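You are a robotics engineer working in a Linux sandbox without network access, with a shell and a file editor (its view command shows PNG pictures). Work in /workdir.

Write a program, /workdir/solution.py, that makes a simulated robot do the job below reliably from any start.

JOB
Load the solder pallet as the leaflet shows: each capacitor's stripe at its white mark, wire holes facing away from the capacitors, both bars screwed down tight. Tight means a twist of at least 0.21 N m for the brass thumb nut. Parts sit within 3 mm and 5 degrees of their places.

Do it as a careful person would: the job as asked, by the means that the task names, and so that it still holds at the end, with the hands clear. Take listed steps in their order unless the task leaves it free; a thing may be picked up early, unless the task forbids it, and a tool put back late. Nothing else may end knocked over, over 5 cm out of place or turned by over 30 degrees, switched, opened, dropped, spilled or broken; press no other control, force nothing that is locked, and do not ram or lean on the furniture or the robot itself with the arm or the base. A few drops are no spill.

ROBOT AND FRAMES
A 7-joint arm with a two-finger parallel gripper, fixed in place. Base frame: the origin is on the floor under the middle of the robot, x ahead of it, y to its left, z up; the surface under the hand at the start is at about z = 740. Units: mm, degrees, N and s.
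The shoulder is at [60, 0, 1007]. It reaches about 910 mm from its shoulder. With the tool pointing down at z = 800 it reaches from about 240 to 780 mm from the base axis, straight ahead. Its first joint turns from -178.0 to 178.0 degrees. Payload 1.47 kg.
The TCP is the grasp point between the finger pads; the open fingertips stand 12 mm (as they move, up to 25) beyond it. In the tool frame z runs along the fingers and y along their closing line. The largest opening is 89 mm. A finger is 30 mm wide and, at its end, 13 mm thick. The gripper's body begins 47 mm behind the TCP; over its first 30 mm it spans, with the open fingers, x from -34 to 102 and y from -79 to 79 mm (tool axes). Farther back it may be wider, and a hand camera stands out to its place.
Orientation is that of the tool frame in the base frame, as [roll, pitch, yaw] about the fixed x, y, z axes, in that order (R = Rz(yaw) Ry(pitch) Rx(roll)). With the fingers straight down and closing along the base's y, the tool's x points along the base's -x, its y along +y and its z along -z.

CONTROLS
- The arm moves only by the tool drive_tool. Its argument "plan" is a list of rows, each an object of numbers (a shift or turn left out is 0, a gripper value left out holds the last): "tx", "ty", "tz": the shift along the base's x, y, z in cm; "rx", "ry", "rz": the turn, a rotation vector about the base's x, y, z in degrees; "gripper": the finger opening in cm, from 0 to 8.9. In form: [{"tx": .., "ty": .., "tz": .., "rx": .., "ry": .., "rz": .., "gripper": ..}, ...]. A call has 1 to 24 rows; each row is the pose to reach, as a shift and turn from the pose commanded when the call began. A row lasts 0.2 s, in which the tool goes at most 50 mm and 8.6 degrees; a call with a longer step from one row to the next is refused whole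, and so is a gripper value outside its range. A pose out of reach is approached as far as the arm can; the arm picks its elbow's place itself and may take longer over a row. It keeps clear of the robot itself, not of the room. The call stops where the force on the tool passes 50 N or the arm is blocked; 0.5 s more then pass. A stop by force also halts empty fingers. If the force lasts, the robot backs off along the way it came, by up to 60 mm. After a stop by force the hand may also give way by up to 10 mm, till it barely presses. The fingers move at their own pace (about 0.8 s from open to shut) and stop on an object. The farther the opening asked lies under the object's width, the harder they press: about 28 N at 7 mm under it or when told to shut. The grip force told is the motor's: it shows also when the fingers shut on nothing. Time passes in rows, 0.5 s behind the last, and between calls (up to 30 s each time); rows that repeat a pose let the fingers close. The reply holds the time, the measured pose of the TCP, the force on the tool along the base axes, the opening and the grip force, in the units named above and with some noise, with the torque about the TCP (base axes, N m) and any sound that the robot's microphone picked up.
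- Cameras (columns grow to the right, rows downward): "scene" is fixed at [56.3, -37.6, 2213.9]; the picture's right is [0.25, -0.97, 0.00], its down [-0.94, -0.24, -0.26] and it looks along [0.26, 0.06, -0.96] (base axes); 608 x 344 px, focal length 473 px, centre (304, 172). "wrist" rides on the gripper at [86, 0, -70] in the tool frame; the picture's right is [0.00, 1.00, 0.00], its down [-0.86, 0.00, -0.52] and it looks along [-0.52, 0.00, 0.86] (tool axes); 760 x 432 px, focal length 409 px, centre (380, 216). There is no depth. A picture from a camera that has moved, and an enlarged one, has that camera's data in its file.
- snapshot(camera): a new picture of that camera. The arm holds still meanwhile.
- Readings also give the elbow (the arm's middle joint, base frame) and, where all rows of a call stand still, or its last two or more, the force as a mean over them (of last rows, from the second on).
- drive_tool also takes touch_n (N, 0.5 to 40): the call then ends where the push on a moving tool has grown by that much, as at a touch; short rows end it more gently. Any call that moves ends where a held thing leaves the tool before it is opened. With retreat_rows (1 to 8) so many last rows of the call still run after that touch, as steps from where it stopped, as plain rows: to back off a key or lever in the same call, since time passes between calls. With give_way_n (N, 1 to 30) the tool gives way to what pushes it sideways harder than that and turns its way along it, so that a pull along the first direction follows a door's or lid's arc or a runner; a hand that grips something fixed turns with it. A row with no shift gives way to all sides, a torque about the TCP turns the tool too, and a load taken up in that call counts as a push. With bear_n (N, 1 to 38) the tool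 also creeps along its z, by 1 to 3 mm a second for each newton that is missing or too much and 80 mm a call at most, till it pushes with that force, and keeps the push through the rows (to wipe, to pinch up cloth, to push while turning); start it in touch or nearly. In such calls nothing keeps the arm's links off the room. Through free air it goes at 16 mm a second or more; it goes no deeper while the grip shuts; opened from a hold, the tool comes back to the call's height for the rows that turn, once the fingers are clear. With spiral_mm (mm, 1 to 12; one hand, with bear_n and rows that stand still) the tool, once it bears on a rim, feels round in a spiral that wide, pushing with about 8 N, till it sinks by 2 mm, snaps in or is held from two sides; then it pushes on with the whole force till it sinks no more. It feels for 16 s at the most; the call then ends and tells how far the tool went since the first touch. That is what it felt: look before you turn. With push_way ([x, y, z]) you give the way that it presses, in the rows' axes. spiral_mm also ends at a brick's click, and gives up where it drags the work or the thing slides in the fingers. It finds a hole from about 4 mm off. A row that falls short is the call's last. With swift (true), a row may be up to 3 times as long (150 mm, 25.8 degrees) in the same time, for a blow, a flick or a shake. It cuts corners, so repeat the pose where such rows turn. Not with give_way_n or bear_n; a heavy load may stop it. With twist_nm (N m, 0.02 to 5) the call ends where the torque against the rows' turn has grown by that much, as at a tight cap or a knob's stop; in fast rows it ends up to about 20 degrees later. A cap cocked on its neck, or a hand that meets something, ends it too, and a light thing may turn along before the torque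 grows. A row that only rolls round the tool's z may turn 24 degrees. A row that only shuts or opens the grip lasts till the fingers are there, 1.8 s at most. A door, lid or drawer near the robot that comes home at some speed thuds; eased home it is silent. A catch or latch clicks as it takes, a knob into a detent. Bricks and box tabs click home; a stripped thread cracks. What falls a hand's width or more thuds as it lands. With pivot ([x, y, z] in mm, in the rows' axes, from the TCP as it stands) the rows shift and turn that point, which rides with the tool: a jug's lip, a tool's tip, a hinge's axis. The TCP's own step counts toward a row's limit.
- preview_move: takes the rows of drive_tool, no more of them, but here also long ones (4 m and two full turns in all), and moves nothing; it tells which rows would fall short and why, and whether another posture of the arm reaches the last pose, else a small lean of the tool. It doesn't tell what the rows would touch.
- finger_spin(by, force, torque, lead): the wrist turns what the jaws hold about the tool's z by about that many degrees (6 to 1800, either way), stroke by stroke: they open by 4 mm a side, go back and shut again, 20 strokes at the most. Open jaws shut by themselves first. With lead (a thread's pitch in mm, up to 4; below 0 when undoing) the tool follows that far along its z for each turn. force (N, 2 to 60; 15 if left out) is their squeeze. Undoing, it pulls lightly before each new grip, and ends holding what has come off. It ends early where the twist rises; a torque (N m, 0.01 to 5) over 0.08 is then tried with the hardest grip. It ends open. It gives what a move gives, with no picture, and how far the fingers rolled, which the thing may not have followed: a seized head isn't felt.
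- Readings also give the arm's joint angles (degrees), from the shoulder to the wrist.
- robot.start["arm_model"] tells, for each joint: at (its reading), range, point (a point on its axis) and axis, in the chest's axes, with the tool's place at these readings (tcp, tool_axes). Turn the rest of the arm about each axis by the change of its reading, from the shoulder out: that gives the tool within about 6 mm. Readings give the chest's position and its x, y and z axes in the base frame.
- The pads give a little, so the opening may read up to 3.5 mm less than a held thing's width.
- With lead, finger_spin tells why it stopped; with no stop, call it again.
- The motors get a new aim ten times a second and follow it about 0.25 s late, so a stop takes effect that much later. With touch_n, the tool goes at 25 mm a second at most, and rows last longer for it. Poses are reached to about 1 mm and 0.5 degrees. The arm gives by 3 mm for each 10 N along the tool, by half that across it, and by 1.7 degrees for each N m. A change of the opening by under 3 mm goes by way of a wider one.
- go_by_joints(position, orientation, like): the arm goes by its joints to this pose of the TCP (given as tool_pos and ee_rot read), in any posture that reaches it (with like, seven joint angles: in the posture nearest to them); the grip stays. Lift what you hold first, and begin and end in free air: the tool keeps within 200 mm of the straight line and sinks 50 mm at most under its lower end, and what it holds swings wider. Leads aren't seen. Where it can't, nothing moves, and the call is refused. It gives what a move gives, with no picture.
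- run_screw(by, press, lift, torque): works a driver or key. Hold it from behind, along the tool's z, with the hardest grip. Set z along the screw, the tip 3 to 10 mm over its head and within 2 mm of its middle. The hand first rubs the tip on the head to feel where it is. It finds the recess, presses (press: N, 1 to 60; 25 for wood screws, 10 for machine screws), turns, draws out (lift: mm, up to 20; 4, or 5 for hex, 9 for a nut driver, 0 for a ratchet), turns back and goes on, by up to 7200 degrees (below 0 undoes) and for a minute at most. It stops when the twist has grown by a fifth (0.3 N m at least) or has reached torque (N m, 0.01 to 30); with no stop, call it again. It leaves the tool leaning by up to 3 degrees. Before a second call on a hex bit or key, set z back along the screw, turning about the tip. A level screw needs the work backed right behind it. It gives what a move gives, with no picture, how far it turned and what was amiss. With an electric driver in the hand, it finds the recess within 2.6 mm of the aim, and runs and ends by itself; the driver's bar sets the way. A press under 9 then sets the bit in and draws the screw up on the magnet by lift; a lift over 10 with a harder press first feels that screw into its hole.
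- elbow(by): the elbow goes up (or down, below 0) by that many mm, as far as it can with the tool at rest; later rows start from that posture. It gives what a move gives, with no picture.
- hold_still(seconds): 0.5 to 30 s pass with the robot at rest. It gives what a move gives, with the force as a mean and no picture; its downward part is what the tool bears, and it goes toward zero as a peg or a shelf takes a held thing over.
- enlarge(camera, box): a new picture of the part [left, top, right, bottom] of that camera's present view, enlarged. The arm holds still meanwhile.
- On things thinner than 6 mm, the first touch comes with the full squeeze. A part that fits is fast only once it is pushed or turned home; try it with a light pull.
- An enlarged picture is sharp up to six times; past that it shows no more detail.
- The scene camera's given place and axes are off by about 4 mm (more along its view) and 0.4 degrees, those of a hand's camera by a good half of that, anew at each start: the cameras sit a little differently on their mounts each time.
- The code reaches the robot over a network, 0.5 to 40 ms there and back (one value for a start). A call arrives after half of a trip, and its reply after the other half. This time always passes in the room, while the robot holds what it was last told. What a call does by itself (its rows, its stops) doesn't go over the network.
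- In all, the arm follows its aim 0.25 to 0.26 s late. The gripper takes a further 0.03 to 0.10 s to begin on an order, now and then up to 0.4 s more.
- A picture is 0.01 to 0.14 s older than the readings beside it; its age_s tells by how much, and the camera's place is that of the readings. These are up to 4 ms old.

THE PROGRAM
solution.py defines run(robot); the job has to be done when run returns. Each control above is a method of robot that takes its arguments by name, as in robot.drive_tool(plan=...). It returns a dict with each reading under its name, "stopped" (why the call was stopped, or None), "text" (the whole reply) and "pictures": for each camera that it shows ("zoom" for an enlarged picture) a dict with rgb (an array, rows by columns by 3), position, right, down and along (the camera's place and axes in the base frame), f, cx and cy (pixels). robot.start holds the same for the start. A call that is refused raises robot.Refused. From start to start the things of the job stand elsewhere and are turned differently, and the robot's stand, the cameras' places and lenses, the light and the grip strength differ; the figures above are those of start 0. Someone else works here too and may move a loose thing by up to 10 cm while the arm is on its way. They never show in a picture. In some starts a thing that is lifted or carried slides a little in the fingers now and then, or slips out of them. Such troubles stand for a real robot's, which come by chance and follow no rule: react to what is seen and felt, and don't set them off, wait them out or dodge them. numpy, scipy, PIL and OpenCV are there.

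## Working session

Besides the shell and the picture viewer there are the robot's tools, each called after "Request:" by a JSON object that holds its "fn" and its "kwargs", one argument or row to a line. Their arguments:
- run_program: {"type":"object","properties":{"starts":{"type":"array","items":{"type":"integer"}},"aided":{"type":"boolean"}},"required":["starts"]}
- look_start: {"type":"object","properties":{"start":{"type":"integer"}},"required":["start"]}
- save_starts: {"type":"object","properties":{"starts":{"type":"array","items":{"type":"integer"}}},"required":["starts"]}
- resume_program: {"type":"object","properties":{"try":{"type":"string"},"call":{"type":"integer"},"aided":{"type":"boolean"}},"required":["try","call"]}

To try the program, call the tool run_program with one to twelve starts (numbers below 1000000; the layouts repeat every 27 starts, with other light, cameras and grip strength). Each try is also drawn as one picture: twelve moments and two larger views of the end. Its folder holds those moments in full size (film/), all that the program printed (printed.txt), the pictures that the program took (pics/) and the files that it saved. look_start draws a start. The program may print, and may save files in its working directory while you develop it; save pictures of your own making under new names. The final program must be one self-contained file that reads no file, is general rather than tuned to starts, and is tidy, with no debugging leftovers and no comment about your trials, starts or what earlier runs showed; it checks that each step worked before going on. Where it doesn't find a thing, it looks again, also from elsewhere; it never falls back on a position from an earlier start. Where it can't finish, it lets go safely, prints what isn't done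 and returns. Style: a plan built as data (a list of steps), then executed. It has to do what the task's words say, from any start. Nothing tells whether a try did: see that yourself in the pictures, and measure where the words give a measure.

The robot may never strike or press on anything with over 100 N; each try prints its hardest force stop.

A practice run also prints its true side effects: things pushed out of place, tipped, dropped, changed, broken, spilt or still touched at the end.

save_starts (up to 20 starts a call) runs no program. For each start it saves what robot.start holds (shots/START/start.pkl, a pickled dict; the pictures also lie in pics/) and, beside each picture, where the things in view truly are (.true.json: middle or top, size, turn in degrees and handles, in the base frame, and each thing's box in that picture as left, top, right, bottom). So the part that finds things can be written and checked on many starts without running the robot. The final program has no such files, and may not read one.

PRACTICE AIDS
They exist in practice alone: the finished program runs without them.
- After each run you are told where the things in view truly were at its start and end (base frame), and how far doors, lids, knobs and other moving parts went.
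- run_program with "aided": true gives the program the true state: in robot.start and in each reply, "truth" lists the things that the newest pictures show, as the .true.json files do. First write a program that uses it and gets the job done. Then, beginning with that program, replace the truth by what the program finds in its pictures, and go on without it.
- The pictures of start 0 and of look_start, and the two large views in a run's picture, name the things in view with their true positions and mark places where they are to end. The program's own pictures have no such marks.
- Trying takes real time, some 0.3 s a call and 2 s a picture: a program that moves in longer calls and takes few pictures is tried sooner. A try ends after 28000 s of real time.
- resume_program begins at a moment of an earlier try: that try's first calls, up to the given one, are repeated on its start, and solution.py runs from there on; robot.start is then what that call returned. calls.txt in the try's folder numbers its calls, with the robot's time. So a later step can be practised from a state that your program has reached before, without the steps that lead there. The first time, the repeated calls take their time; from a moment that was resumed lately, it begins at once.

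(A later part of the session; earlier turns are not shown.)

```bash
cd /workdir && cat src/00_head.py src/10_shapes.py src/15_models.py src/17_colour.py
```

```text
"""Loads the solder pallet: boards, relays, capacitors, terminal blocks, bars and thumb nuts.

Every thing is found by matching a model of its edges and colours with pictures of the wrist
camera. Poses are 4 x 4 matrices in the base frame; lengths are in mm and angles in degrees.
"""
from collections import namedtuple
from contextlib import suppress
from functools import lru_cache
from itertools import product

import cv2
import numpy as np
from scipy.ndimage import gaussian_filter1d
from scipy.optimize import least_squares
from scipy.spatial import ConvexHull
from scipy.spatial.transform import Rotation

TABLE_Z = 740.0
SHOULDER = np.array([60.0, 0.0, 1007.0])
UP = np.array([0.0, 0.0, 1.0])


class Trouble(Exception):
    """A move did not work out; the message tells what was seen or felt."""


class Defeat(Exception):
    """A step cannot be done, whatever is tried."""


# ---------------------------------------------------------------- poses

def shift(x=0.0, y=0.0, z=0.0):
    pose = np.eye(4)
    pose[:3, 3] = x, y, z
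    return pose


def spin(vector):
    """The pose that turns by a rotation vector."""
    pose = np.eye(4)
    pose[:3, :3] = Rotation.from_rotvec(vector, degrees=True).as_matrix()
    return pose


def turn(axis, angle):
    return spin(np.eye(3)["xyz".index(axis)] * angle)


def inverse(pose):
    return np.linalg.inv(pose)


def carry(pose, points):
    return np.asarray(points, float) @ pose[:3, :3].T + pose[:3, 3]


def turn_between(a, b):
    """The rotation vector, in base axes, that takes pose a to pose b."""
    return Rotation.from_matrix(b[:3, :3] @ a[:3, :3].T).as_rotvec(degrees=True)


def turned_about(pose, point, vector):
    return shift(*point) @ spin(vector) @ shift(*-np.asarray(point)) @ pose


def norm(vector):
    return float(np.linalg.norm(vector))


def unit(vectors):
    return vectors / (np.linalg.norm(vectors, axis=-1, keepdims=True) + 1e-12)


def dot(a, b):
    return (a * b).sum(-1, keepdims=True)


def angle_about(axis, a, b):
    """The angle from a to b round an axis."""
    return np.degrees(np.arctan2(dot(np.cross(a, b), axis), dot(a, b)))


def wrap(angle):
    return (angle + 180.0) % 360.0 - 180.0


def bearing(vector):
    return float(np.degrees(np.arctan2(vector[1], vector[0])))


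def lean_of(pose):
    """The angle between the pose's z axis and the vertical."""
    return float(np.degrees(np.arccos(np.clip(pose[2, 2], -1, 1))))


def fingertip(gap):
    """How far the fingertips stand beyond the TCP; they swing on 55 mm links."""
    return np.sqrt(55.0 ** 2 - ((gap - 18.0) / 2) ** 2) - 29.7


# ---------------------------------------------------------------- models of the things

def corners(x, y, length, width, z):
    return np.array([[x + i * length / 2, y + j * width / 2, z]
                     for i, j in ((-1, -1), (1, -1), (1, 1), (-1, 1))])


def circle(x, y, radius, z, count):
    angles = np.arange(count) * 2 * np.pi / count
    return np.stack([x + radius * np.cos(angles), y + radius * np.sin(angles), np.full(count, z)], 1)


def patch(x, y, length, width, z, columns, rows):
    u, v = np.meshgrid(np.linspace(-0.5, 0.5, columns) * length, np.linspace(-0.5, 0.5, rows) * width)
    return np.stack([x + u.ravel(), y + v.ravel(), np.full(u.size, z)], 1)


class Shape:
    """A thing's edges, coloured spots and convex solids, in its own frame (origin under its middle).

    Edge points lie step apart. Up to the height of its deck it is a floor that other things may lie on.
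    """

    def __init__(self, step, deck=0.0):
        self.step, self.deck = step, deck
        self.points, self.tangents = np.zeros((0, 3)), np.zeros((0, 3))
        self.spots, self.colours = np.zeros((0, 3)), np.zeros(0, str)
        self.markings, self.tubes, self.solids, self.vertices = [], [], [], np.zeros((0, 3))
        self.planes = np.zeros((0, 14, 4))

    @property
    def middle(self):
        return (self.points.min(0) + self.points.max(0)) / 2

    def line(self, a, b):
        a, b = np.asarray(a, float), np.asarray(b, float)
        count = int(norm(b - a) / self.step + 0.37) + 1
        self.points = np.vstack([self.points, a + np.outer((np.arange(count) + 0.5) / count, b - a)])
        self.tangents = np.vstack([self.tangents, np.tile(unit(b - a), (count, 1))])

    def outline(self, points):
        for a, b in zip(points, np.roll(points, -1, 0)):
            self.line(a, b)

    def markings_on(self, facing, outlines):
        """Outlines on a face; they count only while that face is seen fairly from the front."""
        start = len(self.points)
        for points in outlines:
            self.outline(points)
        self.markings.append((slice(start, len(self.points)), facing))

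    def ring(self, x, y, radius, z):
        points = circle(x, y, radius, z, max(10, int(2 * np.pi * radius / self.step)))
        self.points = np.vstack([self.points, points])
        self.tangents = np.vstack([self.tangents, unit(np.cross(UP, points - [x, y, z]))])

    def paint(self, colour, points):
        self.spots = np.vstack([self.spots, points])
        self.colours = np.concatenate([self.colours, [colour] * len(points)])

    def solid(self, near, far):
        """A prism between two like outlines: it hides what is behind it and is in the hand's way."""
        vertices = np.vstack([near, far])
        planes = np.unique(ConvexHull(vertices).equations.round(4), axis=0)
        self.planes = np.vstack([self.planes, [np.resize(planes, (14, 4))]])
        self.vertices = np.vstack([self.vertices, vertices])
        self.solids.append(vertices)

    def prism(self, near, far):
        self.solid(near, far)
        self.outline(near)
        self.outline(far)
        for a, b in zip(near, far):
            self.line(a, b)

    def box(self, x, y, length, width, low, high, edges=True):
        (self.prism if edges else self.solid)(corners(x, y, length, width, low), corners(x, y, length, width, high))

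    def tube(self, x, y, radius, low, high):
        self.tubes.append((x, y, radius, low, high))
        self.solid(circle(x, y, radius, low, 12), circle(x, y, radius, high, 12))

    def fence(self, x, y, length, width, wall, low, high, bevel):
        """A low wall round a rectangular seat of the given inner size."""
        self.outline(corners(x, y, length + 2 * wall, width + 2 * wall, high))
        self.outline(corners(x, y, length + 2 * wall, width + 2 * wall, low))
        self.outline(corners(x, y, length, width, high - bevel))
        self.outline(corners(x, y, length, width, low))
        for side in (-1, 1):
            self.box(x + side * (length + wall) / 2, y, wall, width + 2 * wall, low, high - bevel, False)
            self.box(x, y + side * (width + wall) / 2, length + 2 * wall, wall, low, high - bevel, False)

    def edges_from(self, eye):
        """Edge points and their tangents, with the contours of round bodies as the eye sees them."""
        counted = np.ones(len(self.points), bool)
        for part, facing in self.markings:
            counted[part] = unit(eye - self.points[part.start]) @ facing > 0.25
        points, tangents = [self.points[counted]], [self.tangents[counted]]
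        for x, y, radius, low, high in self.tubes:
            towards = eye[:2] - [x, y]
            if norm(towards) > 1.5 * radius:
                count = int((high - low) / self.step + 0.37) + 1
                heights = low + (high - low) * (np.arange(count) + 0.5) / count
                for side in (-1, 1):
                    angle = np.radians(bearing(towards)) + side * np.arccos(radius / norm(towards))
                    points.append([x + radius * np.cos(angle), y + radius * np.sin(angle), 0] + np.outer(heights, UP))
                    tangents.append(np.tile(UP, (count, 1)))
        return np.vstack(points), np.vstack(tangents)

    def contains(self, points):
        return (np.einsum("spj,nj->nsp", self.planes[..., :3], points) + self.planes[..., 3] < 0).all(2).any(1)

    def hides(self, points, eye, margin=-0.3):
        """Which lines of sight, from points to the eye (own frame), pass through a solid."""
        normals = self.planes[..., :3].reshape(-1, 3).T
        offsets = self.planes[..., 3].ravel() - margin
        start = (points @ normals + offsets).reshape(len(points), len(self.planes), 14)
        rise = (eye @ normals + offsets).reshape(-1, 14) - start
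        crossing = -start / np.where(abs(rise) < 1e-9, 1e-9, rise)
        entry = np.where(rise < 0, crossing, 0).max(2).clip(0)
        leaving = np.where(rise >= 0, crossing, 1).min(2).clip(None, 1)
        return (entry < leaving).any(1)



PLATE, BOARD, POST, BAR, STUD = 11.0, 1.6, 43.0, 12.0, 67.2
POCKETS = [(-68.9, 55.9), (68.9, 55.9), (-68.9, -55.9), (68.9, -55.9)]
RELAY_SEAT, CAPACITOR_SEAT, TERMINAL_SEAT = (-38, 0), (39, 18), (39, -25)
POST_ROWS, PIN_SPACING = (-106.8, 30.9), 112.8
RELAY_PINS, TERMINAL_SCREWS = (-17, 0, 17), (-9, -3, 3, 9)
STRIPE_WIDTH = 49  # degrees


def pallet_shape():
    """Seen from the robot, x runs to the right and y away; the yellow strip is at the near edge."""
    shape = Shape(5, 20)
    shape.box(0, 0, 298.8, 254.2, 0, PLATE, False)
    shape.outline(corners(0, 0, 298.8, 254.2, PLATE))
    for x, y in POCKETS:
        shape.fence(x, y, 120.8, 80.9, 5.1, PLATE, PLATE + 3.7, 0.9)
        shape.paint("grey", patch(x, y, 90, 56, PLATE, 3, 3))
    shape.outline(corners(-37.5, -117.9, 105.3, 16.3, PLATE))
    shape.paint("yellow", patch(-37.5, -117.9, 96, 7, PLATE, 12, 2))
    shape.outline(corners(89.9, -117.9, 55.4, 14.7, PLATE))
    shape.step = 2.5
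    for x in POST_ROWS:
        for y in (-PIN_SPACING, 0, PIN_SPACING):
            shape.tube(x, y, 5.8, PLATE, POST - 0.3)
            shape.tube(x, y, 2.85, POST, 58 if y else STUD - 1)
            shape.ring(x, y, 5.8, PLATE)
            shape.ring(x, y, 5.9, POST - 0.3)
        shape.ring(x, 0, 2, STUD)
    return shape


def tray_shape():
    shape = Shape(8, 30)
    shape.box(0, 0, 219, 307, 0, 12)
    for x in (108, 38, -30, -108):
        shape.box(x, 0, 3.5, 299, 12, 18)
        shape.paint("dark", patch(x, 0, 0, 280, 18, 1, 8))
    for side in (-1, 1):
        shape.box(0, side * 151.4, 219, 4.3, 12, 20)
        shape.box(0, side * 169.7, 80, 5.6, 15.5, 22, False)
        for x in (-39, 39):
            shape.box(x, side * 161, 5.6, 16, 10, 21, False)
    for x in (73, 4, -69):
        shape.paint("pale", patch(x, 0, 40, 260, 12, 2, 6))
    return shape


def leaflet_shape():
    """The sheet stands on its lower edge and leans back."""
    shape = Shape(8)
    back = turn("x", 60)
    face = carry(back, corners(0, 148.5, 420, 297, 0))
    shape.solid(face, face * [1, 1, 0] + [0, 6, -1])
    shape.line(face[0], face[1])
    for foot, top in ((face[0], face[3]), (face[1], face[2])):
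        shape.line(foot, (2 * foot + top) / 3)
    shape.outline(carry(back, corners(136, 45.5, 80, 69, 0)))
    shape.paint("dark", carry(back, np.vstack([patch(136, 45, 64, 56, 0, 5, 4), patch(5, 45, 50, 30, 0, 4, 3)])))
    for x in (-190, -76, 80, 190):
        shape.paint("pale", carry(back, patch(x, 42, 0, 52, 0, 1, 6)))
    return shape


def board_shape():
    shape = Shape(2.5, 10)
    shape.box(0, 0, 120, 80, 0, BOARD)
    shape.fence(*RELAY_SEAT, 32.7, 50.7, 3.3, BOARD, BOARD + 6.9, 1)
    shape.fence(*TERMINAL_SEAT, 26.6, 14.6, 3.3, BOARD, BOARD + 6, 1)
    shape.ring(*CAPACITOR_SEAT, 14.4, BOARD + 6.6)
    shape.ring(*CAPACITOR_SEAT, 11.35, BOARD + 5.6)
    shape.solid(circle(*CAPACITOR_SEAT, 14.4, BOARD, 12), circle(*CAPACITOR_SEAT, 14.4, BOARD + 5.6, 12))
    shape.box(3, 0, 17.7, 26.3, BOARD, 25.6)
    for side in (-1, 1):
        shape.line([3 + side * 5.6, -13, 25.6], [3 + side * 5.6, 13, 25.6])
        shape.paint("pale", patch(-38 + side * 18.3, 0, 0, 48, BOARD + 6.9, 1, 4))
    shape.outline(corners(39, -0.2, 10.3, 8, BOARD))
    shape.paint("green", np.vstack([patch(0, 35, 108, 0, BOARD, 9, 1), patch(5, -34, 20, 0, BOARD, 3, 1),
                                    patch(-38, 0, 0, 40, BOARD, 1, 3), patch(56, 5, 0, 20, BOARD, 1, 3)]))
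    shape.paint("yellow", patch(3, 0, 5, 20, 25.6, 2, 4))
    shape.paint("dark", circle(*CAPACITOR_SEAT, 13, BOARD + 6.6, 6))
    return shape


def relay_shape(colour):
    shape = Shape(2)
    shape.box(0, 0, 31.6, 49.6, 0, 29.6)
    shape.outline(corners(0, 0, 31.7, 49.7, 8.7))
    for side in (-1, 1):
        shape.markings_on((side, 0, 0), [corners(3.3, y, 6.6, 4.9, 15.9 * side)[:, ::-1] for y in RELAY_PINS])
        shape.markings_on(-UP, [corners(11.9 * side, y, 8, 4.9, 0) for y in RELAY_PINS])
    for angle, height in ((0, 14.8), (90, 15.8), (180, 14.8), (270, 15.8)):
        face = np.vstack([patch(0, 0, 24, 17, height, 2, 2), patch(0, 0, 24, 45, height, 3, 2)])
        shape.paint(colour, carry(shift(z=14.8) @ turn("y", angle), face))
    shape.paint(colour, np.vstack([patch(0, 0, 16, 49.6, z, 2, 2) for z in (6.8, 22.8)]))
    return shape


def capacitor_shape():
    """The stripe is on the side of -y."""
    shape = Shape(1.5)
    shape.tube(0, 0, 10.95, 0, 28.9)
    shape.solid(circle(0, 0, 10, 28, 12), circle(0, 0, 10, 30, 12))
    for radius, z in ((10.85, 0.85), (11, 5.2), (10.95, 28.9), (10, 29.9), (8.5, 30)):
        shape.ring(0, 0, radius, z)
    shape.paint("pale", circle(0, 0, 2.5, 30, 3))
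    shape.paint("metal", circle(0, 0, 6, 30, 8))
    sleeve = np.vstack([circle(0, 0, *ring) for ring in ((6, 0, 8), (11, 8, 12), (11, 24, 12), (9.8, 29.6, 12))])
    shape.paint("maroon", sleeve[sleeve[:, 1] > -7])
    return shape


def terminal_shape():
    """The wire holes are on the side of -y, under the sloping edge."""
    shape = Shape(1.5)
    profile = [(-6.9, 0), (6.9, 0), (6.9, 19.9), (-2, 19.9), (-6.9, 15)]
    shape.prism(*(np.column_stack([np.full(5, x), profile]) for x in (-12.9, 12.9)))
    shape.markings_on((0, -1, 0), [corners(x, 10.6, 4, 5.3, -7.2)[:, [0, 2, 1]] for x in TERMINAL_SCREWS])
    for x in TERMINAL_SCREWS:
        shape.ring(x, 2.65, 2.1, 20.2)
        shape.paint("plain", [[x, 2.65, 20.4]])
        shape.paint("dark", [[x, -6.9, 9.7], [x, -6.9, 11.5]])
    across = [(-1.5, 20), (-4.5, 17.5), (-6.9, 5.5), (-3.5, 0), (3.5, 0), (6.9, 7), (6.9, 11), (6.9, 15)]
    shape.paint("lime", np.vstack([patch(0, y, 18, 0, z, 4, 1) for y, z in across]))
    shape.paint("lime", np.vstack([patch(0, 0, 26, 6, z, 2, 2) for z in (6, 13)]))
    return shape


def bar_shape():
    shape = Shape(3)
    shape.box(0, 0, 23.7, 246, 0, 11.7)
    for y in (-PIN_SPACING, 0, PIN_SPACING):
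        shape.ring(0, y, 3.7, 11.8)
        shape.ring(0, y, 3.7, -0.1)
    for z in (0, 11.8):
        shape.paint("red", patch(0, 0, 15, 230, z, 2, 12))
    shape.paint("red", patch(0, 0, 24, 230, 6, 2, 8))
    return shape


def nut_shape():
    shape = Shape(1.5)
    shape.tube(0, 0, 13.7, 6.5, 18.3)
    shape.tube(0, 0, 7.7, 0, 6.5)
    for radius, z in ((13.7, 18.3), (3.3, 18.3), (13.7, 6.5), (7.7, 0), (3.3, 0)):
        shape.ring(0, 0, radius, z)
    shape.paint("yellow", np.vstack([circle(0, 0, 10.5, 18.3, 8), circle(0, 0, 6.5, 18.3, 6),
                                    circle(0, 0, 13.8, 12.5, 8), circle(0, 0, 11, 6.5, 8), circle(0, 0, 5.7, 0, 8)]))
    return shape


PALLET, TRAY, LEAFLET = pallet_shape(), tray_shape(), leaflet_shape()

# count: how many there are. colour, blob: the patch (and its radius) that gives one away from afar.
# period: the turn after which it looks the same, 0 if round. rests: how it can lie, upright first.
# grips: (the closing line's bearing in its own frame, or None for its z; the width there); middle: of the grip.
# likes: the turns after which it looks nearly the same.
Kind = namedtuple("Kind", "name shape count colour blob period rests grips middle likes", defaults=[()])
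UPRIGHT, OVERTURNED = np.eye(4), turn("x", 180)


def relay_kind(colour, count):
    return Kind(f"{colour} relay", relay_shape(colour), count, colour, 16, 180,
                [UPRIGHT, turn("y", 90), turn("x", 90), OVERTURNED], [(0, 32), (90, 50), (None, 30)], (0, 0, 14),
                [turn("y", angle) for angle in (90, 180, 270)])


BOARDS = Kind("board", board_shape(), 4, "green", 36, 360, [UPRIGHT], [(90, 26.2), (0, 18)], (3, 0, 13))
BLUE_RELAYS, BLACK_RELAYS, SPARE_RELAYS = relay_kind("blue", 2), relay_kind("black", 2), relay_kind("orange", 1)
CAPACITORS = Kind("capacitor", capacitor_shape(), 4, "maroon", 10, 0, [UPRIGHT, turn("x", 90), OVERTURNED],
                  [*((angle, 22) for angle in range(0, 180, 15)), (None, 30)], (0, 0, 15), [OVERTURNED])
TERMINALS = Kind("terminal block", terminal_shape(), 4, "lit lime", 8, 360,
                 [UPRIGHT, turn("x", -90), turn("x", 90), turn("y", 90), turn("y", -90), OVERTURNED],
                 [(0, 26), (90, 14), (None, 20)], (0, 0, 10), [turn(axis, 180) for axis in "xyz"])
BARS = Kind("bar", bar_shape(), 2, "red", 11, 180, [UPRIGHT, turn("y", 90)], [(0, 24), (None, 12)], (0, 0, 4.5))
NUTS = Kind("thumb nut", nut_shape(), 2, "yellow", 12, 0, [UPRIGHT, OVERTURNED, turn("x", 90)],
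            [*((angle, 27.4) for angle in range(0, 180, 15)), (None, 18.3)], (0, 0, 9), [OVERTURNED])
KINDS = [BOARDS, BARS, SPARE_RELAYS, BLUE_RELAYS, NUTS, TERMINALS, BLACK_RELAYS, CAPACITORS]


# ---------------------------------------------------------------- pictures and matching

# Hue, saturation and brightness of each colour, as (none, full, full, none); the pallet's brightness is 1.
ANY = (-999, -998, 998, 999)
COLOURS = {
    "grey": (ANY, (-2, -1, 0.25, 0.35), (0.5, 0.7, 1.4, 1.7)),
    "pale": (ANY, (-2, -1, 0.17, 0.25), (0.9, 1.25, 98, 99)),
    "metal": (ANY, (-2, -1, 0.17, 0.25), (0.5, 0.8, 98, 99)),
    "plain": (ANY, (-2, -1, 0.22, 0.33), ANY),
    "dark": (ANY, ANY, (-2, -1, 0.7, 1.0)),
    "black": (ANY, (-2, -1, 0.22, 0.35), (-2, -1, 0.75, 1.15)),
    "red": ((-25, -12, 12, 20), (0.3, 0.5, 2, 3), (0.3, 0.5, 98, 99)),
    "maroon": ((-45, -25, 22, 36), (0.07, 0.17, 0.6, 0.75), (-2, -1, 1.2, 1.7)),
    "orange": ((10, 17, 31, 37), (0.35, 0.5, 2, 3), (0.5, 0.9, 98, 99)),
    "yellow": ((26, 34, 62, 75), (0.3, 0.5, 2, 3), ANY),
    "lime": ((85, 100, 136, 144), (0.24, 0.35, 2, 3), ANY),
    "lit lime": ((85, 100, 136, 144), (0.24, 0.35, 2, 3), (0.8, 1.25, 98, 99)),
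    "green": ((85, 100, 160, 180), (0.1, 0.28, 2, 3), ANY),
    "mat": ((178, 188, 210, 218), (0.11, 0.17, 0.36, 0.46), (0.5, 0.7, 98, 99)),
    "blue": ((206, 214, 240, 260), (0.17, 0.36, 2, 3), ANY),
}


def likeness(rgb, colour, grey):
    """How much each pixel looks like a colour, 0 to 1; grey is the pallet's colour in this light."""
    balanced = (rgb * np.array([1.04, 1.0, 0.88]) / grey).astype(np.float32)
    hsv = cv2.cvtColor(balanced.reshape(1, -1, 3), cv2.COLOR_RGB2HSV).reshape(rgb.shape)
    hsv[..., 0] = (hsv[..., 0] + 60) % 360 - 60
    return np.prod([np.interp(hsv[..., i], bounds, (0, 1, 1, 0)) for i, bounds in enumerate(COLOURS[colour])],
                   axis=0, dtype=np.float32)
```

```bash
cd /workdir && cat src/20_vision.py
```

```text
def finger_shape(gap):
    shape = Shape(50, -99)
    for side in (-1, 1):
        shape.box(0, side * (gap / 2 + 7.5), 33, 14.5, -45, fingertip(gap) + 0.5, False)
        shape.box(0, side * (gap / 2 + 16), 36, 30, -45, fingertip(gap) - 33, False)
    return shape


class Picture:
    """A picture with its camera's pose, and the hand as it stood when it was taken."""

    def __init__(self, data, tool, gap):
        self.rgb = cv2.GaussianBlur(np.asarray(data["rgb"], np.float32), (0, 0), 0.6)
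        self.f, self.centre = data["f"], np.array([data["cx"], data["cy"]]) - 0.5
        self.told = shift(*data["position"])
        self.told[:3, :3] = Rotation.from_matrix(np.stack([data["right"], data["down"], data["along"]], 1)).as_matrix()
        self.reading, self.fingers = tool, finger_shape(gap)
        self.camera, self.tool = self.told, tool
        self.grey = np.full(3, 110.0)

    @property
    def eye(self):
        return self.camera[:3, 3]

    def project(self, points):
        local = carry(inverse(self.camera), points)
        return self.centre + self.f * local[..., :2] / np.maximum(local[..., 2:], 1.0)

    def on_level(self, pixels, z):
        """The points at height z that these pixels show."""
        flat = (np.asarray(pixels, float) - self.centre) / self.f
        rays = np.concatenate([flat, np.ones_like(flat[..., :1])], -1) @ self.camera[:3, :3].T
        return self.eye + rays * (z - self.eye[2]) / rays[..., 2:]

    def scale(self, points):
        """Pixels for each mm at these points."""
        return self.f / np.maximum((np.asarray(points) - self.eye) @ self.camera[:3, 2], 1.0)

    def shows(self, points, others=()):
        """Which points lie in the picture, hidden by neither the fingers nor the other things."""
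        if others is None:
            return np.ones(len(points), bool)
        pixels = self.project(points)
        seen = ((pixels > 3) & (pixels < np.array(self.rgb.shape[1::-1]) - 4)).all(1)
        for shape, pose in [(self.fingers, self.tool), *others]:
            back = inverse(pose)
            seen[seen] = ~shape.hides(carry(back, points[seen]), carry(back, self.eye), 0.3)
        return seen

    def clear_of(self, others):
        """A mask of the picture without the fingers and the other things."""
        mask = np.ones(self.rgb.shape[:2], np.float32)
        for shape, pose in [(self.fingers, self.tool), *others]:
            for solid in (solid for solid in shape.solids if solid[:, 2].max() > shape.deck):
                pixels = self.project(carry(pose, solid)).clip(-2e4, 2e4)
                cv2.fillConvexPoly(mask, cv2.convexHull(np.rint(pixels).astype(np.int32)), 0)
        return cv2.erode(mask, np.ones((3, 3)))

    def colours_at(self, pixels):
        pixels = np.asarray(pixels, np.float32)
        flat = pixels.reshape(len(pixels), -1, 2)
        values = cv2.remap(self.rgb, flat, None, cv2.INTER_LINEAR, borderMode=cv2.BORDER_REPLICATE)
        return values.reshape(*pixels.shape[:-1], 3)

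    def edges_of(self, shape, pose, others=()):
        """The visible edge points of a thing (base frame) and their normals in the picture."""
        eye = carry(inverse(pose), self.eye)
        points, tangents = shape.edges_from(eye)
        keep = ~shape.hides(points, eye)
        points, tangents = carry(pose, points[keep]), tangents[keep] @ pose[:3, :3].T
        along = self.project(points + tangents) - self.project(points)
        keep = self.shows(points, others) & (np.linalg.norm(along, axis=1) > 0.3 * self.scale(points))
        return points[keep], unit(along[keep])[:, ::-1] * [-1, 1]

    def spots_of(self, shape, pose, others=()):
        """The coloured spots of a thing that are seen, and not just grazed (base frame), and their colours."""
        eye = carry(inverse(pose), self.eye)
        keep = ~shape.hides(shape.spots + 2 * unit(eye - shape.spots), eye, 0.5)
        points, colours = carry(pose, shape.spots[keep]), shape.colours[keep]
        keep = self.shows(points, others)
        return points[keep], colours[keep]


def steps_across(picture, points, normals, reach):
    """For each edge point the four plainest colour steps along its normal: offsets (mm), strengths."""
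    scale = picture.scale(points)
    stride = max(0.7, reach * float(np.median(scale)) / 18)
    half = int(reach * np.median(scale) / stride) + 4
    offsets = np.arange(-half, half + 1) * stride
    along = np.clip(0.4 * scale, 1.0, 3.0)[:, None] * normals[:, ::-1] * [-1, 1]
    across = picture.project(points)[:, None] + offsets[:, None] * normals[:, None]
    profile = picture.colours_at(across[:, :, None] + np.linspace(-1, 1, 5)[:, None] * along[:, None, None]).mean(2)
    step = np.linalg.norm(profile[:, 2:] - profile[:, :-2], axis=2) / (2 * min(stride, 1.5))
    step /= profile[:, 1:-1].mean(2) + 0.5 * picture.grey.mean()
    before, peak, after = step[:, :-2], step[:, 1:-1], step[:, 2:]
    place = offsets[2:-2] + stride * (0.5 * (after - before) / (2 * peak - before - after + 1e-9)).clip(-1, 1)
    strength = np.where((peak >= before) & (peak > after), peak ** 2 / (peak ** 2 + 0.035 ** 2), 0)
    best = np.argsort(-strength, 1)[:, :4]
    return np.take_along_axis(place, best, 1) / scale[:, None], np.take_along_axis(strength, best, 1)


def sight_normals(picture, points, normals):
    """The directions in the room in which a shift of a point moves it along its normal in the picture."""
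    flat = (picture.project(points) - picture.centre) / picture.f
    return np.column_stack([normals, -(normals * flat).sum(1)]) @ picture.camera[:3, :3].T


def solve_steps(jacobian, offsets, strengths, start, spread, widths):
    """The change of the unknowns that lays the edges on the colour steps, narrowing in on them."""
    change = np.zeros(len(spread))
    prior = np.diag(1 / np.maximum(spread, 1e-4) ** 2)
    for width in widths:
        misses = offsets - (jacobian @ change)[:, None]
        weights = strengths * np.exp(-0.5 * (misses / width) ** 2)
        weights /= weights.sum(1, keepdims=True) + 0.25
        weighted = jacobian.T / (8 * width ** 2)
        change += np.linalg.solve((weighted * weights.sum(1)) @ jacobian + prior,
                                  weighted @ (weights * misses).sum(1) - prior @ (start + change))
    return change


FLAT = (5, 5, 0, 0, 0, 10)
FREE = (5, 5, 5, 10, 10, 10)


def refine(shape, pose, pictures, spread=FLAT, axes=np.eye(3), reach=2.0, others=()):
    """Fits a pose to the edges; spread tells how far it may shift along and turn about the axes."""
    spread, total = np.array(spread, float), np.zeros(6)
    for reach in (reach, reach / 2, reach / 3):
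        pivot = carry(pose, shape.middle)
        rows, finest = [], 0.12
        for picture in pictures:
            points, normals = picture.edges_of(shape, pose, others)
            if len(points) >= 8:
                sight = sight_normals(picture, points, normals)
                jacobian = np.hstack([sight @ axes, np.radians(np.cross(points - pivot, sight) @ axes)])
                rows.append((jacobian, *steps_across(picture, points, normals, reach)))
                finest = max(finest, 0.8 / picture.scale(pivot))
        if not rows:
            break
        widths = np.geomspace(max(reach / 2, finest), max(reach / 5, finest), 8)
        change = solve_steps(*map(np.vstack, zip(*rows)), total, spread, widths)
        pose = shift(*axes @ change[:3]) @ turned_about(pose, pivot, axes @ change[3:])
        total += change
    return pose


def edge_agreement(shape, pose, pictures, others=()):
    """How well the pictures bear out a pose by its edges, 0 to 1."""
    edges = []
    for picture in pictures:
        points, normals = picture.edges_of(shape, pose, others)
        if len(points):
            width = np.maximum(0.4, 1.1 / picture.scale(points))[:, None]
            offsets, strengths = steps_across(picture, points, normals, 1.5 * float(width.mean()))
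            edges.extend((strengths * np.exp(-0.5 * (offsets / width) ** 2)).max(1))
    return float(np.mean(edges)) if len(edges) > 15 else 0.0


def colour_agreement(shape, pose, pictures, others=()):
    spots = []
    for picture in pictures:
        points, colours = picture.spots_of(shape, pose, others)
        for colour in set(colours):
            spots.extend(likeness(picture.colours_at(picture.project(points[colours == colour])), colour, picture.grey))
    return float(np.mean(spots)) if len(spots) > 3 else 0.0


def score_of(shape, pose, pictures, others=(), glare=0.0):
    """Edges and colours together; glare is the share of the colours that is taken on trust."""
    colours = colour_agreement(shape, pose, pictures, others)
    return edge_agreement(shape, pose, pictures, others) * (glare + (1 - glare) * colours)


def slide(shape, poses, picture, radius, grain, others=()):
    """Slides each pose up to radius over the picture, in steps of about grain, to where it matches best."""
    middle = carry(poses[0], shape.middle)
    zoom = min(1.0, 1 / (grain * picture.scale(middle)))
    span = int(radius * picture.scale(middle) * zoom) + 1
    outline = picture.project(np.vstack([carry(pose, np.vstack([shape.points, shape.spots])) for pose in poses]))
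    size = np.array(picture.rgb.shape[1::-1])
    corner = np.floor(np.maximum(outline.min(0), -size) * zoom).astype(int) - span - 4
    extent = np.ceil(np.minimum(outline.max(0), 2 * size) * zoom).astype(int) + span + 5 - corner
    if extent.min() < 2 * span + 2:
        return [(0.0, None)] * len(poses)
    warp = np.array([[zoom, 0, -corner[0]], [0, zoom, -corner[1]]], float)
    smooth = cv2.GaussianBlur(picture.rgb, (0, 0), 0.4 / zoom) if zoom < 0.8 else picture.rgb
    rgb = cv2.warpAffine(smooth, warp, tuple(map(int, extent)), borderMode=cv2.BORDER_REPLICATE)
    inside = cv2.warpAffine(picture.clear_of(others), warp, tuple(map(int, extent)))
    dx, dy = (cv2.Sobel(rgb, -1, *order) / 8 for order in ((1, 0), (0, 1)))
    light = (rgb.mean(2) + 0.5 * picture.grey.mean()) ** 2
    xx, xy, yy = ((a * b).sum(2) / light for a, b in ((dx, dx), (dx, dy), (dy, dy)))
    maps = {}
    for way in range(12):
        c, s = np.cos(way * np.pi / 12), np.sin(way * np.pi / 12)
        share = (c * c * xx + 2 * c * s * xy + s * s * yy) / (xx + yy + 1e-9)
        strength = (share ** 4 * (xx + yy) / (xx + yy + 0.05 ** 2)).astype(np.float32)
        maps[way] = (strength - 0.6 * cv2.GaussianBlur(strength, (0, 0), 3)) * inside
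    for colour in set(shape.colours):
        maps[colour] = likeness(rgb, colour, picture.grey) * inside

    def summed(points, keys):
        total, count = np.zeros((2 * span + 1,) * 2, np.float32), 1e-9
        for (u, v), key in zip(np.rint(picture.project(points) * zoom).astype(int) - corner - span, keys):
            if 0 <= u < extent[0] - 2 * span and 0 <= v < extent[1] - 2 * span:
                total += maps[key][v:v + 2 * span + 1, u:u + 2 * span + 1]
                count += 1
        return total / count

    def matched(pose):
        points, normals = picture.edges_of(shape, pose, None)
        if len(points) < 12:
            return 0.0, None
        few = slice(None, None, len(points) // 300 + 1)
        ways = np.rint(np.arctan2(normals[:, 1], normals[:, 0]) * 12 / np.pi).astype(int) % 12
        scores = summed(points[few], ways[few]) + 0.5 * summed(*picture.spots_of(shape, pose, None))
        v, u = np.unravel_index(scores.argmax(), scores.shape)
        middle = carry(pose, shape.middle)
        moved = picture.on_level(picture.project(middle) + np.array([u - span, v - span]) / zoom, middle[2])
        return float(scores[v, u]), shift(*moved - middle) @ pose

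    return [matched(pose) for pose in poses]


def search(shape, poses, picture, radius, grain, others=(), keep=1):
    """The few poses that match best once they are slid: (score, pose)."""
    found = [item for item in slide(shape, poses, picture, radius, grain, others) if item[1] is not None]
    return sorted(found, key=lambda item: -item[0])[:keep]


def calibrate(shape, pose, pictures):
    """How the camera really sits on its mount, the pose of a thing that all pictures show, and each one's miss."""
    def poses(values):
        return shift(*values[:3]) @ spin(values[3:6]), shift(*values[6:8]) @ pose @ turn("z", values[8])

    def misses(values):
        mount, thing = poses(values)
        for picture, camera in zip(pictures, cameras):
            picture.camera = camera @ mount
        return [((picture.project(carry(thing, points)) - pixels) / scale).ravel() / np.sqrt(len(points))
                for picture, (points, pixels, scale) in zip(pictures, seen)]

    def residuals(values):
        weighted = [miss / doubt for miss, doubt in zip(misses(values), doubts)]
        return np.concatenate([values[:6] / [3, 3, 3, 0.25, 0.25, 0.25], *weighted])

    def fitted(start, picture):
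        for reach in (2.5, 1.5):
            start = refine(shape, start, [picture], (3, 3, 3, 0.5, 0.5, 0.7), reach=reach)
        return edge_agreement(shape, start, [picture]), start

    def sighting(expected, picture, radius):
        """Points of the thing with their pixels and scale, by its best fit in one picture."""
        starts = [expected]
        if radius:
            slid = search(shape, [expected], picture, radius, 1.2)[0][1]
            depths = [shift(*depth * picture.camera[:3, 2]) @ slid for depth in (-8, -4, 0, 4, 8)]
            starts += [start for _, start in search(shape, depths, picture, 8, 1.2, keep=2)]
        found = best_of(fitted(start, picture) for start in starts)[1]
        points = picture.edges_of(shape, found)[0][::5]
        return carry(inverse(found), points), picture.project(points), picture.scale(points)[:, None]

    values, cameras = np.zeros(9), [picture.camera for picture in pictures]
    for radius in (14, 7, 0):
        seen, doubts = [sighting(poses(values)[1], picture, radius) for picture in pictures], np.ones(len(pictures))
        for _ in range(4):
            values = least_squares(residuals, values).x
            doubts = np.hypot(0.2, 0.6 * np.array([norm(miss) for miss in misses(values)]))
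    return *poses(values), [norm(miss) for miss in misses(values)]


def stripe_in(picture, pose):
    """Finds both edges of the stripe on an upright capacitor's rim: (their contrast, the pose turned to suit)."""
    rings = np.array([circle(0, 0, radius, 30, 720) for radius in (8.9, 9.3, 9.7)])
    light = picture.colours_at(picture.project(carry(pose, rings)))[..., 1:].mean((0, 2))
    slope = gaussian_filter1d(np.log(light + 0.2 * picture.grey.mean()), 4, order=1, mode="wrap")
    rising, falling = np.roll(slope, STRIPE_WIDTH), -np.roll(slope, -STRIPE_WIDTH)
    contrast = np.minimum(rising, falling)
    near = contrast.argmax() + np.arange(-10, 11)
    middle = np.mean([near[edge[near % 720].argmax()] for edge in (rising, falling)])
    return 10 * float(contrast.max()), pose @ turn("z", middle / 2 + 90)
```

```bash
cd /workdir && cat src/25_scene.py
```

```text
# ---------------------------------------------------------------- what lies where

SURE, AMID_CLUTTER, LIKELY, FAINT = 0.45, 0.38, 0.27, 0.14  # of a score
CLEAR, FIRM = 0.75, 0.52  # of the edges' agreement
BORDER = 18.0  # the table round its mat
MAP_CORNER, MAP_SIZE = np.array([50, -850]), (1100, 1700)


class Thing:
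    def __init__(self, kind, pose, score):
        self.kind, self.pose, self.score = kind, pose, score
        self.seated = self.studied = self.laid = False  # laid: set down on its side on purpose
        self.failures, self.tried = 0, []  # the tool poses from which it was to be taken

    @property
    def middle(self):
        return carry(self.pose, self.kind.shape.middle)

    @property
    def sure(self):
        return self.seated or self.studied or self.score >= SURE


def paint_heights(heights, shape, pose, up_to=np.inf):
    """Raises a map of heights (1 mm cells) to the upper side of a thing, or of its lower solids."""
    for solid, planes in zip(shape.solids, shape.planes):
        if solid[:, 2].max() > up_to:
            continue
        cells = carry(pose, solid)[:, :2] - MAP_CORNER
        low, high = (np.clip(corner, 0, MAP_SIZE).astype(int) for corner in (cells.min(0), cells.max(0) + 2))
        x, y = np.mgrid[low[0]:high[0], low[1]:high[1]] + MAP_CORNER[:, None, None]
        top, bottom = np.full(x.shape, 2000.0), np.zeros(x.shape)
        for a, b, c, d in planes @ inverse(pose):
            level = (0.4 - d - a * x - b * y) / (c if abs(c) > 1e-6 else 1e-6)
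            top, bottom = (np.minimum(top, level), bottom) if c >= -1e-6 else (top, np.maximum(bottom, level))
        region = heights[low[0]:high[0], low[1]:high[1]]
        np.maximum(region, np.where(top >= bottom, top - 0.4, 0), out=region, casting="unsafe")


def heights_at(heights, points):
    cells = np.rint(np.asarray(points)[..., :2] - MAP_CORNER).astype(int).clip(0, np.array(MAP_SIZE) - 1)
    return heights[cells[..., 0], cells[..., 1]]


def resting(shape, rest, yaw, point):
    """The pose in which a thing lies in this way with its middle over a point of the floor."""
    pose = turn("z", yaw) @ rest
    return shift(*(point - [*carry(pose, shape.middle)[:2], carry(pose, shape.vertices)[:, 2].min()])) @ pose


def look_alikes(kind, pose):
    """A pose, and those in which the part would look nearly the same, on the same floor."""
    poses = [pose @ shift(*kind.shape.middle) @ like @ shift(*-kind.shape.middle) for like in (UPRIGHT, *kind.likes)]
    lowest = [carry(other, kind.shape.vertices)[:, 2].min() for other in poses]
    return [shift(z=lowest[0] - low) @ other for other, low in zip(poses, lowest)]


def is_over(shape, pose, point):
    """Whether a point is over a fixture that stands at this pose."""
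    return (abs(carry(inverse(pose), point)[:2]) < shape.vertices.max(0)[:2]).all()


def best_of(found):
    return max(found, key=lambda item: item[0], default=(0.0, None))


def fit_nearby(shape, pose, picture, others):
    """Fits a board or the pallet round its known pose, and more widely if that is not clear: (agreement, pose)."""
    def fitted(start):
        seen = refine(shape, start, [picture], (1.5, 1.5, 0, 0, 0, 0.7), reach=1.8, others=others)
        return edge_agreement(shape, seen, [picture], others), seen

    fits = [fitted(pose)]
    if fits[0][0] < CLEAR:
        turns = [pose @ turn("z", angle) for angle in range(-3, 4)]
        fits += [fitted(fitted(start)[1]) for _, start in search(shape, turns, picture, 12, 0.8, others, keep=3)]
    return best_of(fits)


class Scene:
    """The fixtures and the parts as they were last seen."""

    def __init__(self):
        self.fixtures = {}
        self.things = []
        self.mat = None  # the outline of as much of the table's mat as has been seen
        self.mirages = []  # kinds and places of what turned out to be nothing
        self.ground = np.full(MAP_SIZE, TABLE_Z, np.float32)

    def of_kind(self, kind):
        return [thing for thing in self.things if thing.kind is kind]

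    def known(self, kind):
        """How many parts of a kind are known for sure."""
        return sum(thing.sure for thing in self.of_kind(kind))

    def bodies(self, near=None, without=None):
        things = [thing for thing in self.things if near is None or norm(thing.middle - near) < 190]
        return [*self.fixtures.items(), *((thing.kind.shape, thing.pose) for thing in things if thing is not without)]

    def heights(self, without=None):
        heights = self.ground.copy()
        for shape, pose in self.bodies(without=without)[len(self.fixtures):]:
            paint_heights(heights, shape, pose)
        return heights

    def add_fixture(self, shape, pose):
        self.fixtures[shape] = pose
        self.ground[:] = TABLE_Z
        for body in self.fixtures.items():
            paint_heights(self.ground, *body)

    def shift_fixture(self, shape, pose):
        """Notes a new pose of the pallet or the tray, and takes along what is on it."""
        old = self.fixtures[shape]
        for thing in self.things:
            if is_over(shape, old, thing.middle):
                thing.pose = pose @ inverse(old) @ thing.pose
        self.add_fixture(shape, pose)

    def extend_mat(self, pictures):
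        """Adds what the pictures show of the mat to its outline."""
        pallet = carry(self.fixtures[PALLET], PALLET.vertices)[:, :2]
        points = [self.mat.points[self.mat.vertices] if self.mat else pallet]
        for picture in pictures:
            like = likeness(picture.rgb[::3, ::3], "mat", picture.grey)
            like = cv2.morphologyEx(like, cv2.MORPH_OPEN, np.ones((7, 7)))
            points.append(picture.on_level(3 * np.argwhere(like > 0.5)[:, ::-1], TABLE_Z)[:, :2])
        self.mat = ConvexHull(np.vstack(points))

    def inland(self, points):
        """How far points lie inside the mat's outline."""
        return -(points[..., :2] @ self.mat.equations[:, :2].T + self.mat.equations[:, 2]).max(-1)

    def drawn_inland(self, point, depth):
        """The point, moved as far as it takes to lie so deep inside the mat's outline."""
        for *normal, offset in self.mat.equations:
            point = point - max(0, depth + point[:2] @ normal + offset) * np.append(normal, 0)
        return point

    def find_fixture(self, shape, pictures, yaws):
        """The best fit of a large thing anywhere in the pictures: (score, pose)."""
        others, found, fits = [body for body in self.fixtures.items() if body[0] is not shape], [], []
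        for picture in pictures:
            for column in (0.25, 0.5, 0.75):
                middle = picture.on_level(np.array(picture.rgb.shape[1::-1]) * [column, 0.45], TABLE_Z)
                poses = [shift(*middle) @ turn("z", yaw) for yaw in yaws]
                found += [(*item, picture) for item in search(shape, poses, picture, 150, 3.5, others)]
        for _, pose, picture in sorted(found, key=lambda item: -item[0])[:8]:
            for radius, grain in ((50, 3), (12, 1.5)):
                poses = [pose @ turn("z", step * grain / 2) for step in range(-3, 4)]
                pose = best_of([(-9, pose), *search(shape, poses, picture, radius, grain, others)])[1]
            pose = refine(shape, pose, pictures, reach=4, others=others)
            taken = np.vstack([SHOULDER, *(carry(other, body.spots) for body, other in others)]) * [1, 1, 0]
            if not shape.hides(carry(inverse(pose), taken), np.array([0, 0, 1e5])).any():
                fits.append((score_of(shape, pose, pictures, others), pose))
        return best_of(fits)

    def floors_near(self, point, radius):
        """The heights of the larger level surfaces round a point."""
        levels = np.rint(heights_at(self.ground, point + patch(0, 0, 2 * radius, 2 * radius, 0, 9, 9)))
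        floors = [float(level) for level in np.unique(levels[levels < TABLE_Z + 14]) if (levels == level).mean() > 0.15]
        return [floor for floor in floors if not any(0 < other - floor < 3 for other in floors)] or [TABLE_Z]

    def share_above_ground(self, shape, pose):
        """How much of a thing would not be sunk in the table or a fixture."""
        points = carry(pose, shape.points)
        return np.mean(points[:, 2] > heights_at(self.ground, points) - 3)

    def fit(self, kind, rests, picture, pixel, radius, pictures, without=None):
        """The best fit of a part that shows near a pixel and lies in one of these ways: (score, pose)."""
        shape, fits = kind.shape, []
        point = picture.on_level(pixel, TABLE_Z + 20)
        others = self.bodies(point, without)
        step = 280 / np.linalg.norm(shape.vertices - shape.middle, axis=1).max()
        for floor in self.floors_near(point, 18):
            spot = picture.on_level(pixel, floor + 1.4 * shape.middle[2]) * [1, 1, 0] + floor * UP
            for rest in rests:
                period = kind.period if abs(rest[2, 2]) > 0.5 else 360
                poses = [resting(shape, rest, yaw, spot) for yaw in np.arange(0, period or 1, step)]
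                for _, pose in search(shape, poses, picture, radius, 1.3, others, keep=3):
                    pose = refine(shape, pose, pictures, reach=2.5, others=others)
                    afloat = abs(np.median(heights_at(self.ground, carry(pose, shape.points))) - floor) > 3
                    in_view = max(np.mean(picture.shows(carry(pose, shape.spots), others)) for picture in pictures)
                    trust = (0.8 if afloat else 1) * min(1, in_view / 0.6)
                    fits.append((trust * score_of(shape, pose, pictures, others), pose))
        return best_of(fits)

    def identify(self, kind, picture, pixel, radius, pictures, without=None):
        """Fits a part upright, and failing that lying or leaning."""
        best = self.fit(kind, kind.rests[:1], picture, pixel, radius, pictures, without)
        if best[0] < SURE:
            score, pose = self.fit(kind, kind.rests[1:], picture, pixel, radius, pictures, without)
            best = best_of([best, (0.85 * score, pose)])
        return best

    def blobs(self, kind, pictures):
        """Patches of a kind's colour that belong to nothing known, the plainest first: (picture, pixel)."""
        found = []
        for picture in pictures:
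            size = np.array(picture.rgb.shape[1::-1])
            sigma = 0.6 * kind.blob * picture.scale(picture.on_level(size / 2, TABLE_Z + 20))
            like = likeness(picture.rgb, kind.colour, picture.grey) * picture.clear_of(self.bodies())
            cell = int(sigma / 4) + 1
            like = cv2.blur(like, (cell, cell))[::cell, ::cell]
            centre, surround = (cv2.GaussianBlur(like, (0, 0), width * sigma / cell) for width in (1, 2.5))
            heat = centre - 0.8 * surround
            for row, column in np.argwhere((heat >= cv2.dilate(heat, np.ones((11, 11)))) & (heat > 0.06)):
                pixel = np.array([column, row]) * cell
                point = picture.on_level(pixel, TABLE_Z + 20)
                if self.inland(point) > -BORDER - kind.blob and norm(point - SHOULDER) < 1000:
                    whole = picture.shows(point + circle(0, 0, kind.blob + 18, 0, 8)).mean()
                    found.append((heat[row, column] * whole ** 2, picture, pixel))
        return [item[1:] for item in sorted(found, key=lambda item: -item[0])]

    def add(self, thing):
        """Notes a part, unless a better known one fills that room already."""
        rivals = [other for other in self.things
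                  if norm(other.middle - thing.middle) < (40 if other.kind is thing.kind is BOARDS else 11)]
        if not any(other.seated or other.score >= thing.score for other in rivals):
            self.things = [other for other in self.things if other not in rivals] + [thing]

    def detect(self, kind, pictures, least=LIKELY, tries=8):
        """Adds the parts of a kind that the pictures show, till all are accounted for."""
        reach = 130 if kind is BARS else kind.blob + 4
        for picture, pixel in self.blobs(kind, pictures):
            if tries == 0 or self.known(kind) >= kind.count:
                break
            point = picture.on_level(pixel, TABLE_Z + 20)
            mistaken = sum(other is kind and norm(place - point) < 20 for other, place in self.mirages) > 1
            known = kind is BOARDS and any(board.sure and norm(board.middle - point) < 65
                                           for board in self.of_kind(kind))
            if picture.clear_of(self.bodies())[pixel[1], pixel[0]] and not mistaken and not known:
                showing = [other for other in pictures if other is picture or other.shows(point[None])[0]]
                score, pose = self.identify(kind, picture, pixel, reach, showing)
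                log("  blob", kind.name, point[:2].round(), score, brief(pose) if pose is not None else "")  # debug
                if score >= least and self.inland(carry(pose, kind.shape.middle)) > -BORDER:
                    self.add(Thing(kind, pose, score))
                tries -= score < SURE
        ranking = sorted(self.of_kind(kind), key=lambda thing: (thing.seated, thing.sure, thing.score), reverse=True)
        self.things = [thing for thing in self.things if thing not in ranking[kind.count:]]

    def update(self, pictures, tries=12):
        """Forgets the loose parts that are no longer where they were, and looks for all that are missing."""
        self.extend_mat(pictures)
        for thing in [thing for thing in self.things if not thing.seated]:
            shape, others = thing.kind.shape, self.bodies(thing.middle, thing)
            spots = carry(thing.pose, shape.spots)
            showing = [picture for picture in pictures if picture.shows(spots, others).mean() > 0.8]
            if showing:
                pose = refine(shape, thing.pose, showing, others=others)
                if score_of(shape, pose, showing, others) < max(0.7 * LIKELY, 0.5 * thing.score):
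                    log("  gone", thing.kind.name, brief(thing.pose))  # debug
                    self.things.remove(thing)
        for kind in KINDS:
            if len(self.of_kind(kind)) < kind.count:
                self.detect(kind, pictures, tries=tries)

    def follow(self, shape, pictures):
        """Finds the pallet or the tray anew if it has been shifted."""
        old = self.fixtures[shape]
        loads = [thing for thing in self.things if is_over(shape, old, thing.middle)]

        def loads_at(pose):
            return [(thing.kind.shape, pose @ inverse(old) @ thing.pose) for thing in loads]

        def fitted(pose, reach):
            pose = refine(shape, pose, showing, reach=reach, others=loads_at(pose))
            return edge_agreement(shape, pose, showing, loads_at(pose)), pose

        showing = [picture for picture in pictures if len(picture.edges_of(shape, old, loads_at(old))[0]) > 200]
        if not showing:
            return
        edges, pose = fitted(old, 2)
        log("  follow", shape is PALLET, edges, (pose - old)[:2, 3], turn_between(old, pose)[2])  # debug
        if edges < CLEAR:
            turns = [old @ turn("z", angle) for angle in np.arange(-15, 15.1, 1.5)]
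            starts = [start for picture, radius in product(showing, (15, 110))
                      for _, start in search(shape, turns, picture, radius, 2, keep=2)]
            edges, pose = best_of([(edges, pose), *(fitted(fitted(start, 4)[1], 2) for start in starts)])
            log("  FOLLOW", edges, pose is not None and ((pose - old)[:2, 3], turn_between(old, pose)[2]))  # debug
        if edges >= FIRM and abs(carry(pose, shape.vertices) - carry(old, shape.vertices)).max() > 1.5:
            self.shift_fixture(shape, pose)

    def confirm(self, thing, pictures):
        """Fits a part closely round its known pose and each that looks like it: (score, pose), the best first."""
        shape, others = thing.kind.shape, self.bodies(thing.middle, thing)

        def fitted(start):
            pose = refine(shape, refine(shape, start, pictures, others=others), pictures, reach=1.0, others=others)
            return score_of(shape, pose, pictures, others), pose

        def fit_round(pose):
            angles = (0, -4, 4, -9, 9) if thing.kind.period else (0,)
            turns = [turned_about(pose, thing.middle, angle * UP) for angle in angles]
            starts = [start for _, start in search(shape, turns, pictures[0], 7, 0.7, others)]
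            return best_of(map(fitted, [pose, *starts]))

        return sorted(map(fit_round, look_alikes(thing.kind, thing.pose)), key=lambda item: -item[0])

    def fit_leaning(self, thing, pictures, fits):
        """Adds fits of a part that lies in any way at all: on what is under it, then round the best middle so far."""
        shape, heights, picture = thing.kind.shape, self.heights(thing), pictures[-1]
        others = self.bodies(thing.middle, thing)

        def laid(pose):
            for _ in range(3):
                points, middle = carry(pose, shape.points), carry(pose, shape.middle)
                level = middle[2] + (heights_at(heights, points) - points[:, 2]).clip(None, 15).max()
                pose = shift(*picture.on_level(picture.project(middle), level) - middle) @ pose
            return pose

        def fitted(pose):
            for reach in (5, 2.5, 1.2):
                pose = refine(shape, pose, pictures, FREE, reach=reach, others=others)
            return score_of(shape, pose, pictures, others), pose

        turns = [turn("z", yaw) @ turn("x", lean) @ turn("z", roll) @ shift(*-shape.middle)
                 for lean in (range(10, 180, 20) if shape.points.max() < 50 else (4, 10, 20))
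                 for yaw in np.linspace(0, 360, int(4 + 16 * np.sin(np.radians(lean))), endpoint=False)
                 for roll in np.arange(0, thing.kind.period or 1, 22.5)]
        starts = [laid(shift(*thing.middle) @ pose) for pose in turns]
        fits += [fitted(laid(pose)) for _, pose in search(shape, starts, picture, 18, 1.5, others, keep=10)]
        if best_of(fits)[0] < 0.6:
            starts = shift(*carry(best_of(fits)[1], shape.middle)) @ np.array(turns)
            votes = np.sum([[score for score, _ in slide(shape, starts, view, 3, 1.2, others)] for view in pictures], 0)
            fits += map(fitted, starts[np.argsort(-votes)[:14]])

    def study(self, thing, pictures):
        """Tries every way in which a part may lie, on pictures from several sides: (score, pose)."""
        kind, pixel, others = thing.kind, pictures[-1].project(thing.middle), self.bodies(thing.middle, thing)
        at_rest = self.fit(kind, kind.rests, pictures[-1], pixel, 18, pictures, thing)
        best = best_of([*self.confirm(thing, pictures), at_rest])
        free = refine(kind.shape, best[1], pictures, FREE, reach=3, others=others)
        fits = [(score_of(kind.shape, free, pictures, others), free)]
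        if best[0] < 0.6:
            self.fit_leaning(thing, pictures, fits)
        for pose in look_alikes(kind, best_of(fits)[1])[1:]:
            pose = refine(kind.shape, pose, pictures, FREE, others=others)
            fits.append((score_of(kind.shape, pose, pictures, others), pose))
        score, pose = best_of((score * self.share_above_ground(kind.shape, pose), pose) for score, pose in fits)
        log("  study", kind.name, best[0], brief(best[1]), "free", score, brief(pose))  # debug
        thing.studied = True
        return best_of([best, (score - 0.05, pose)])
```

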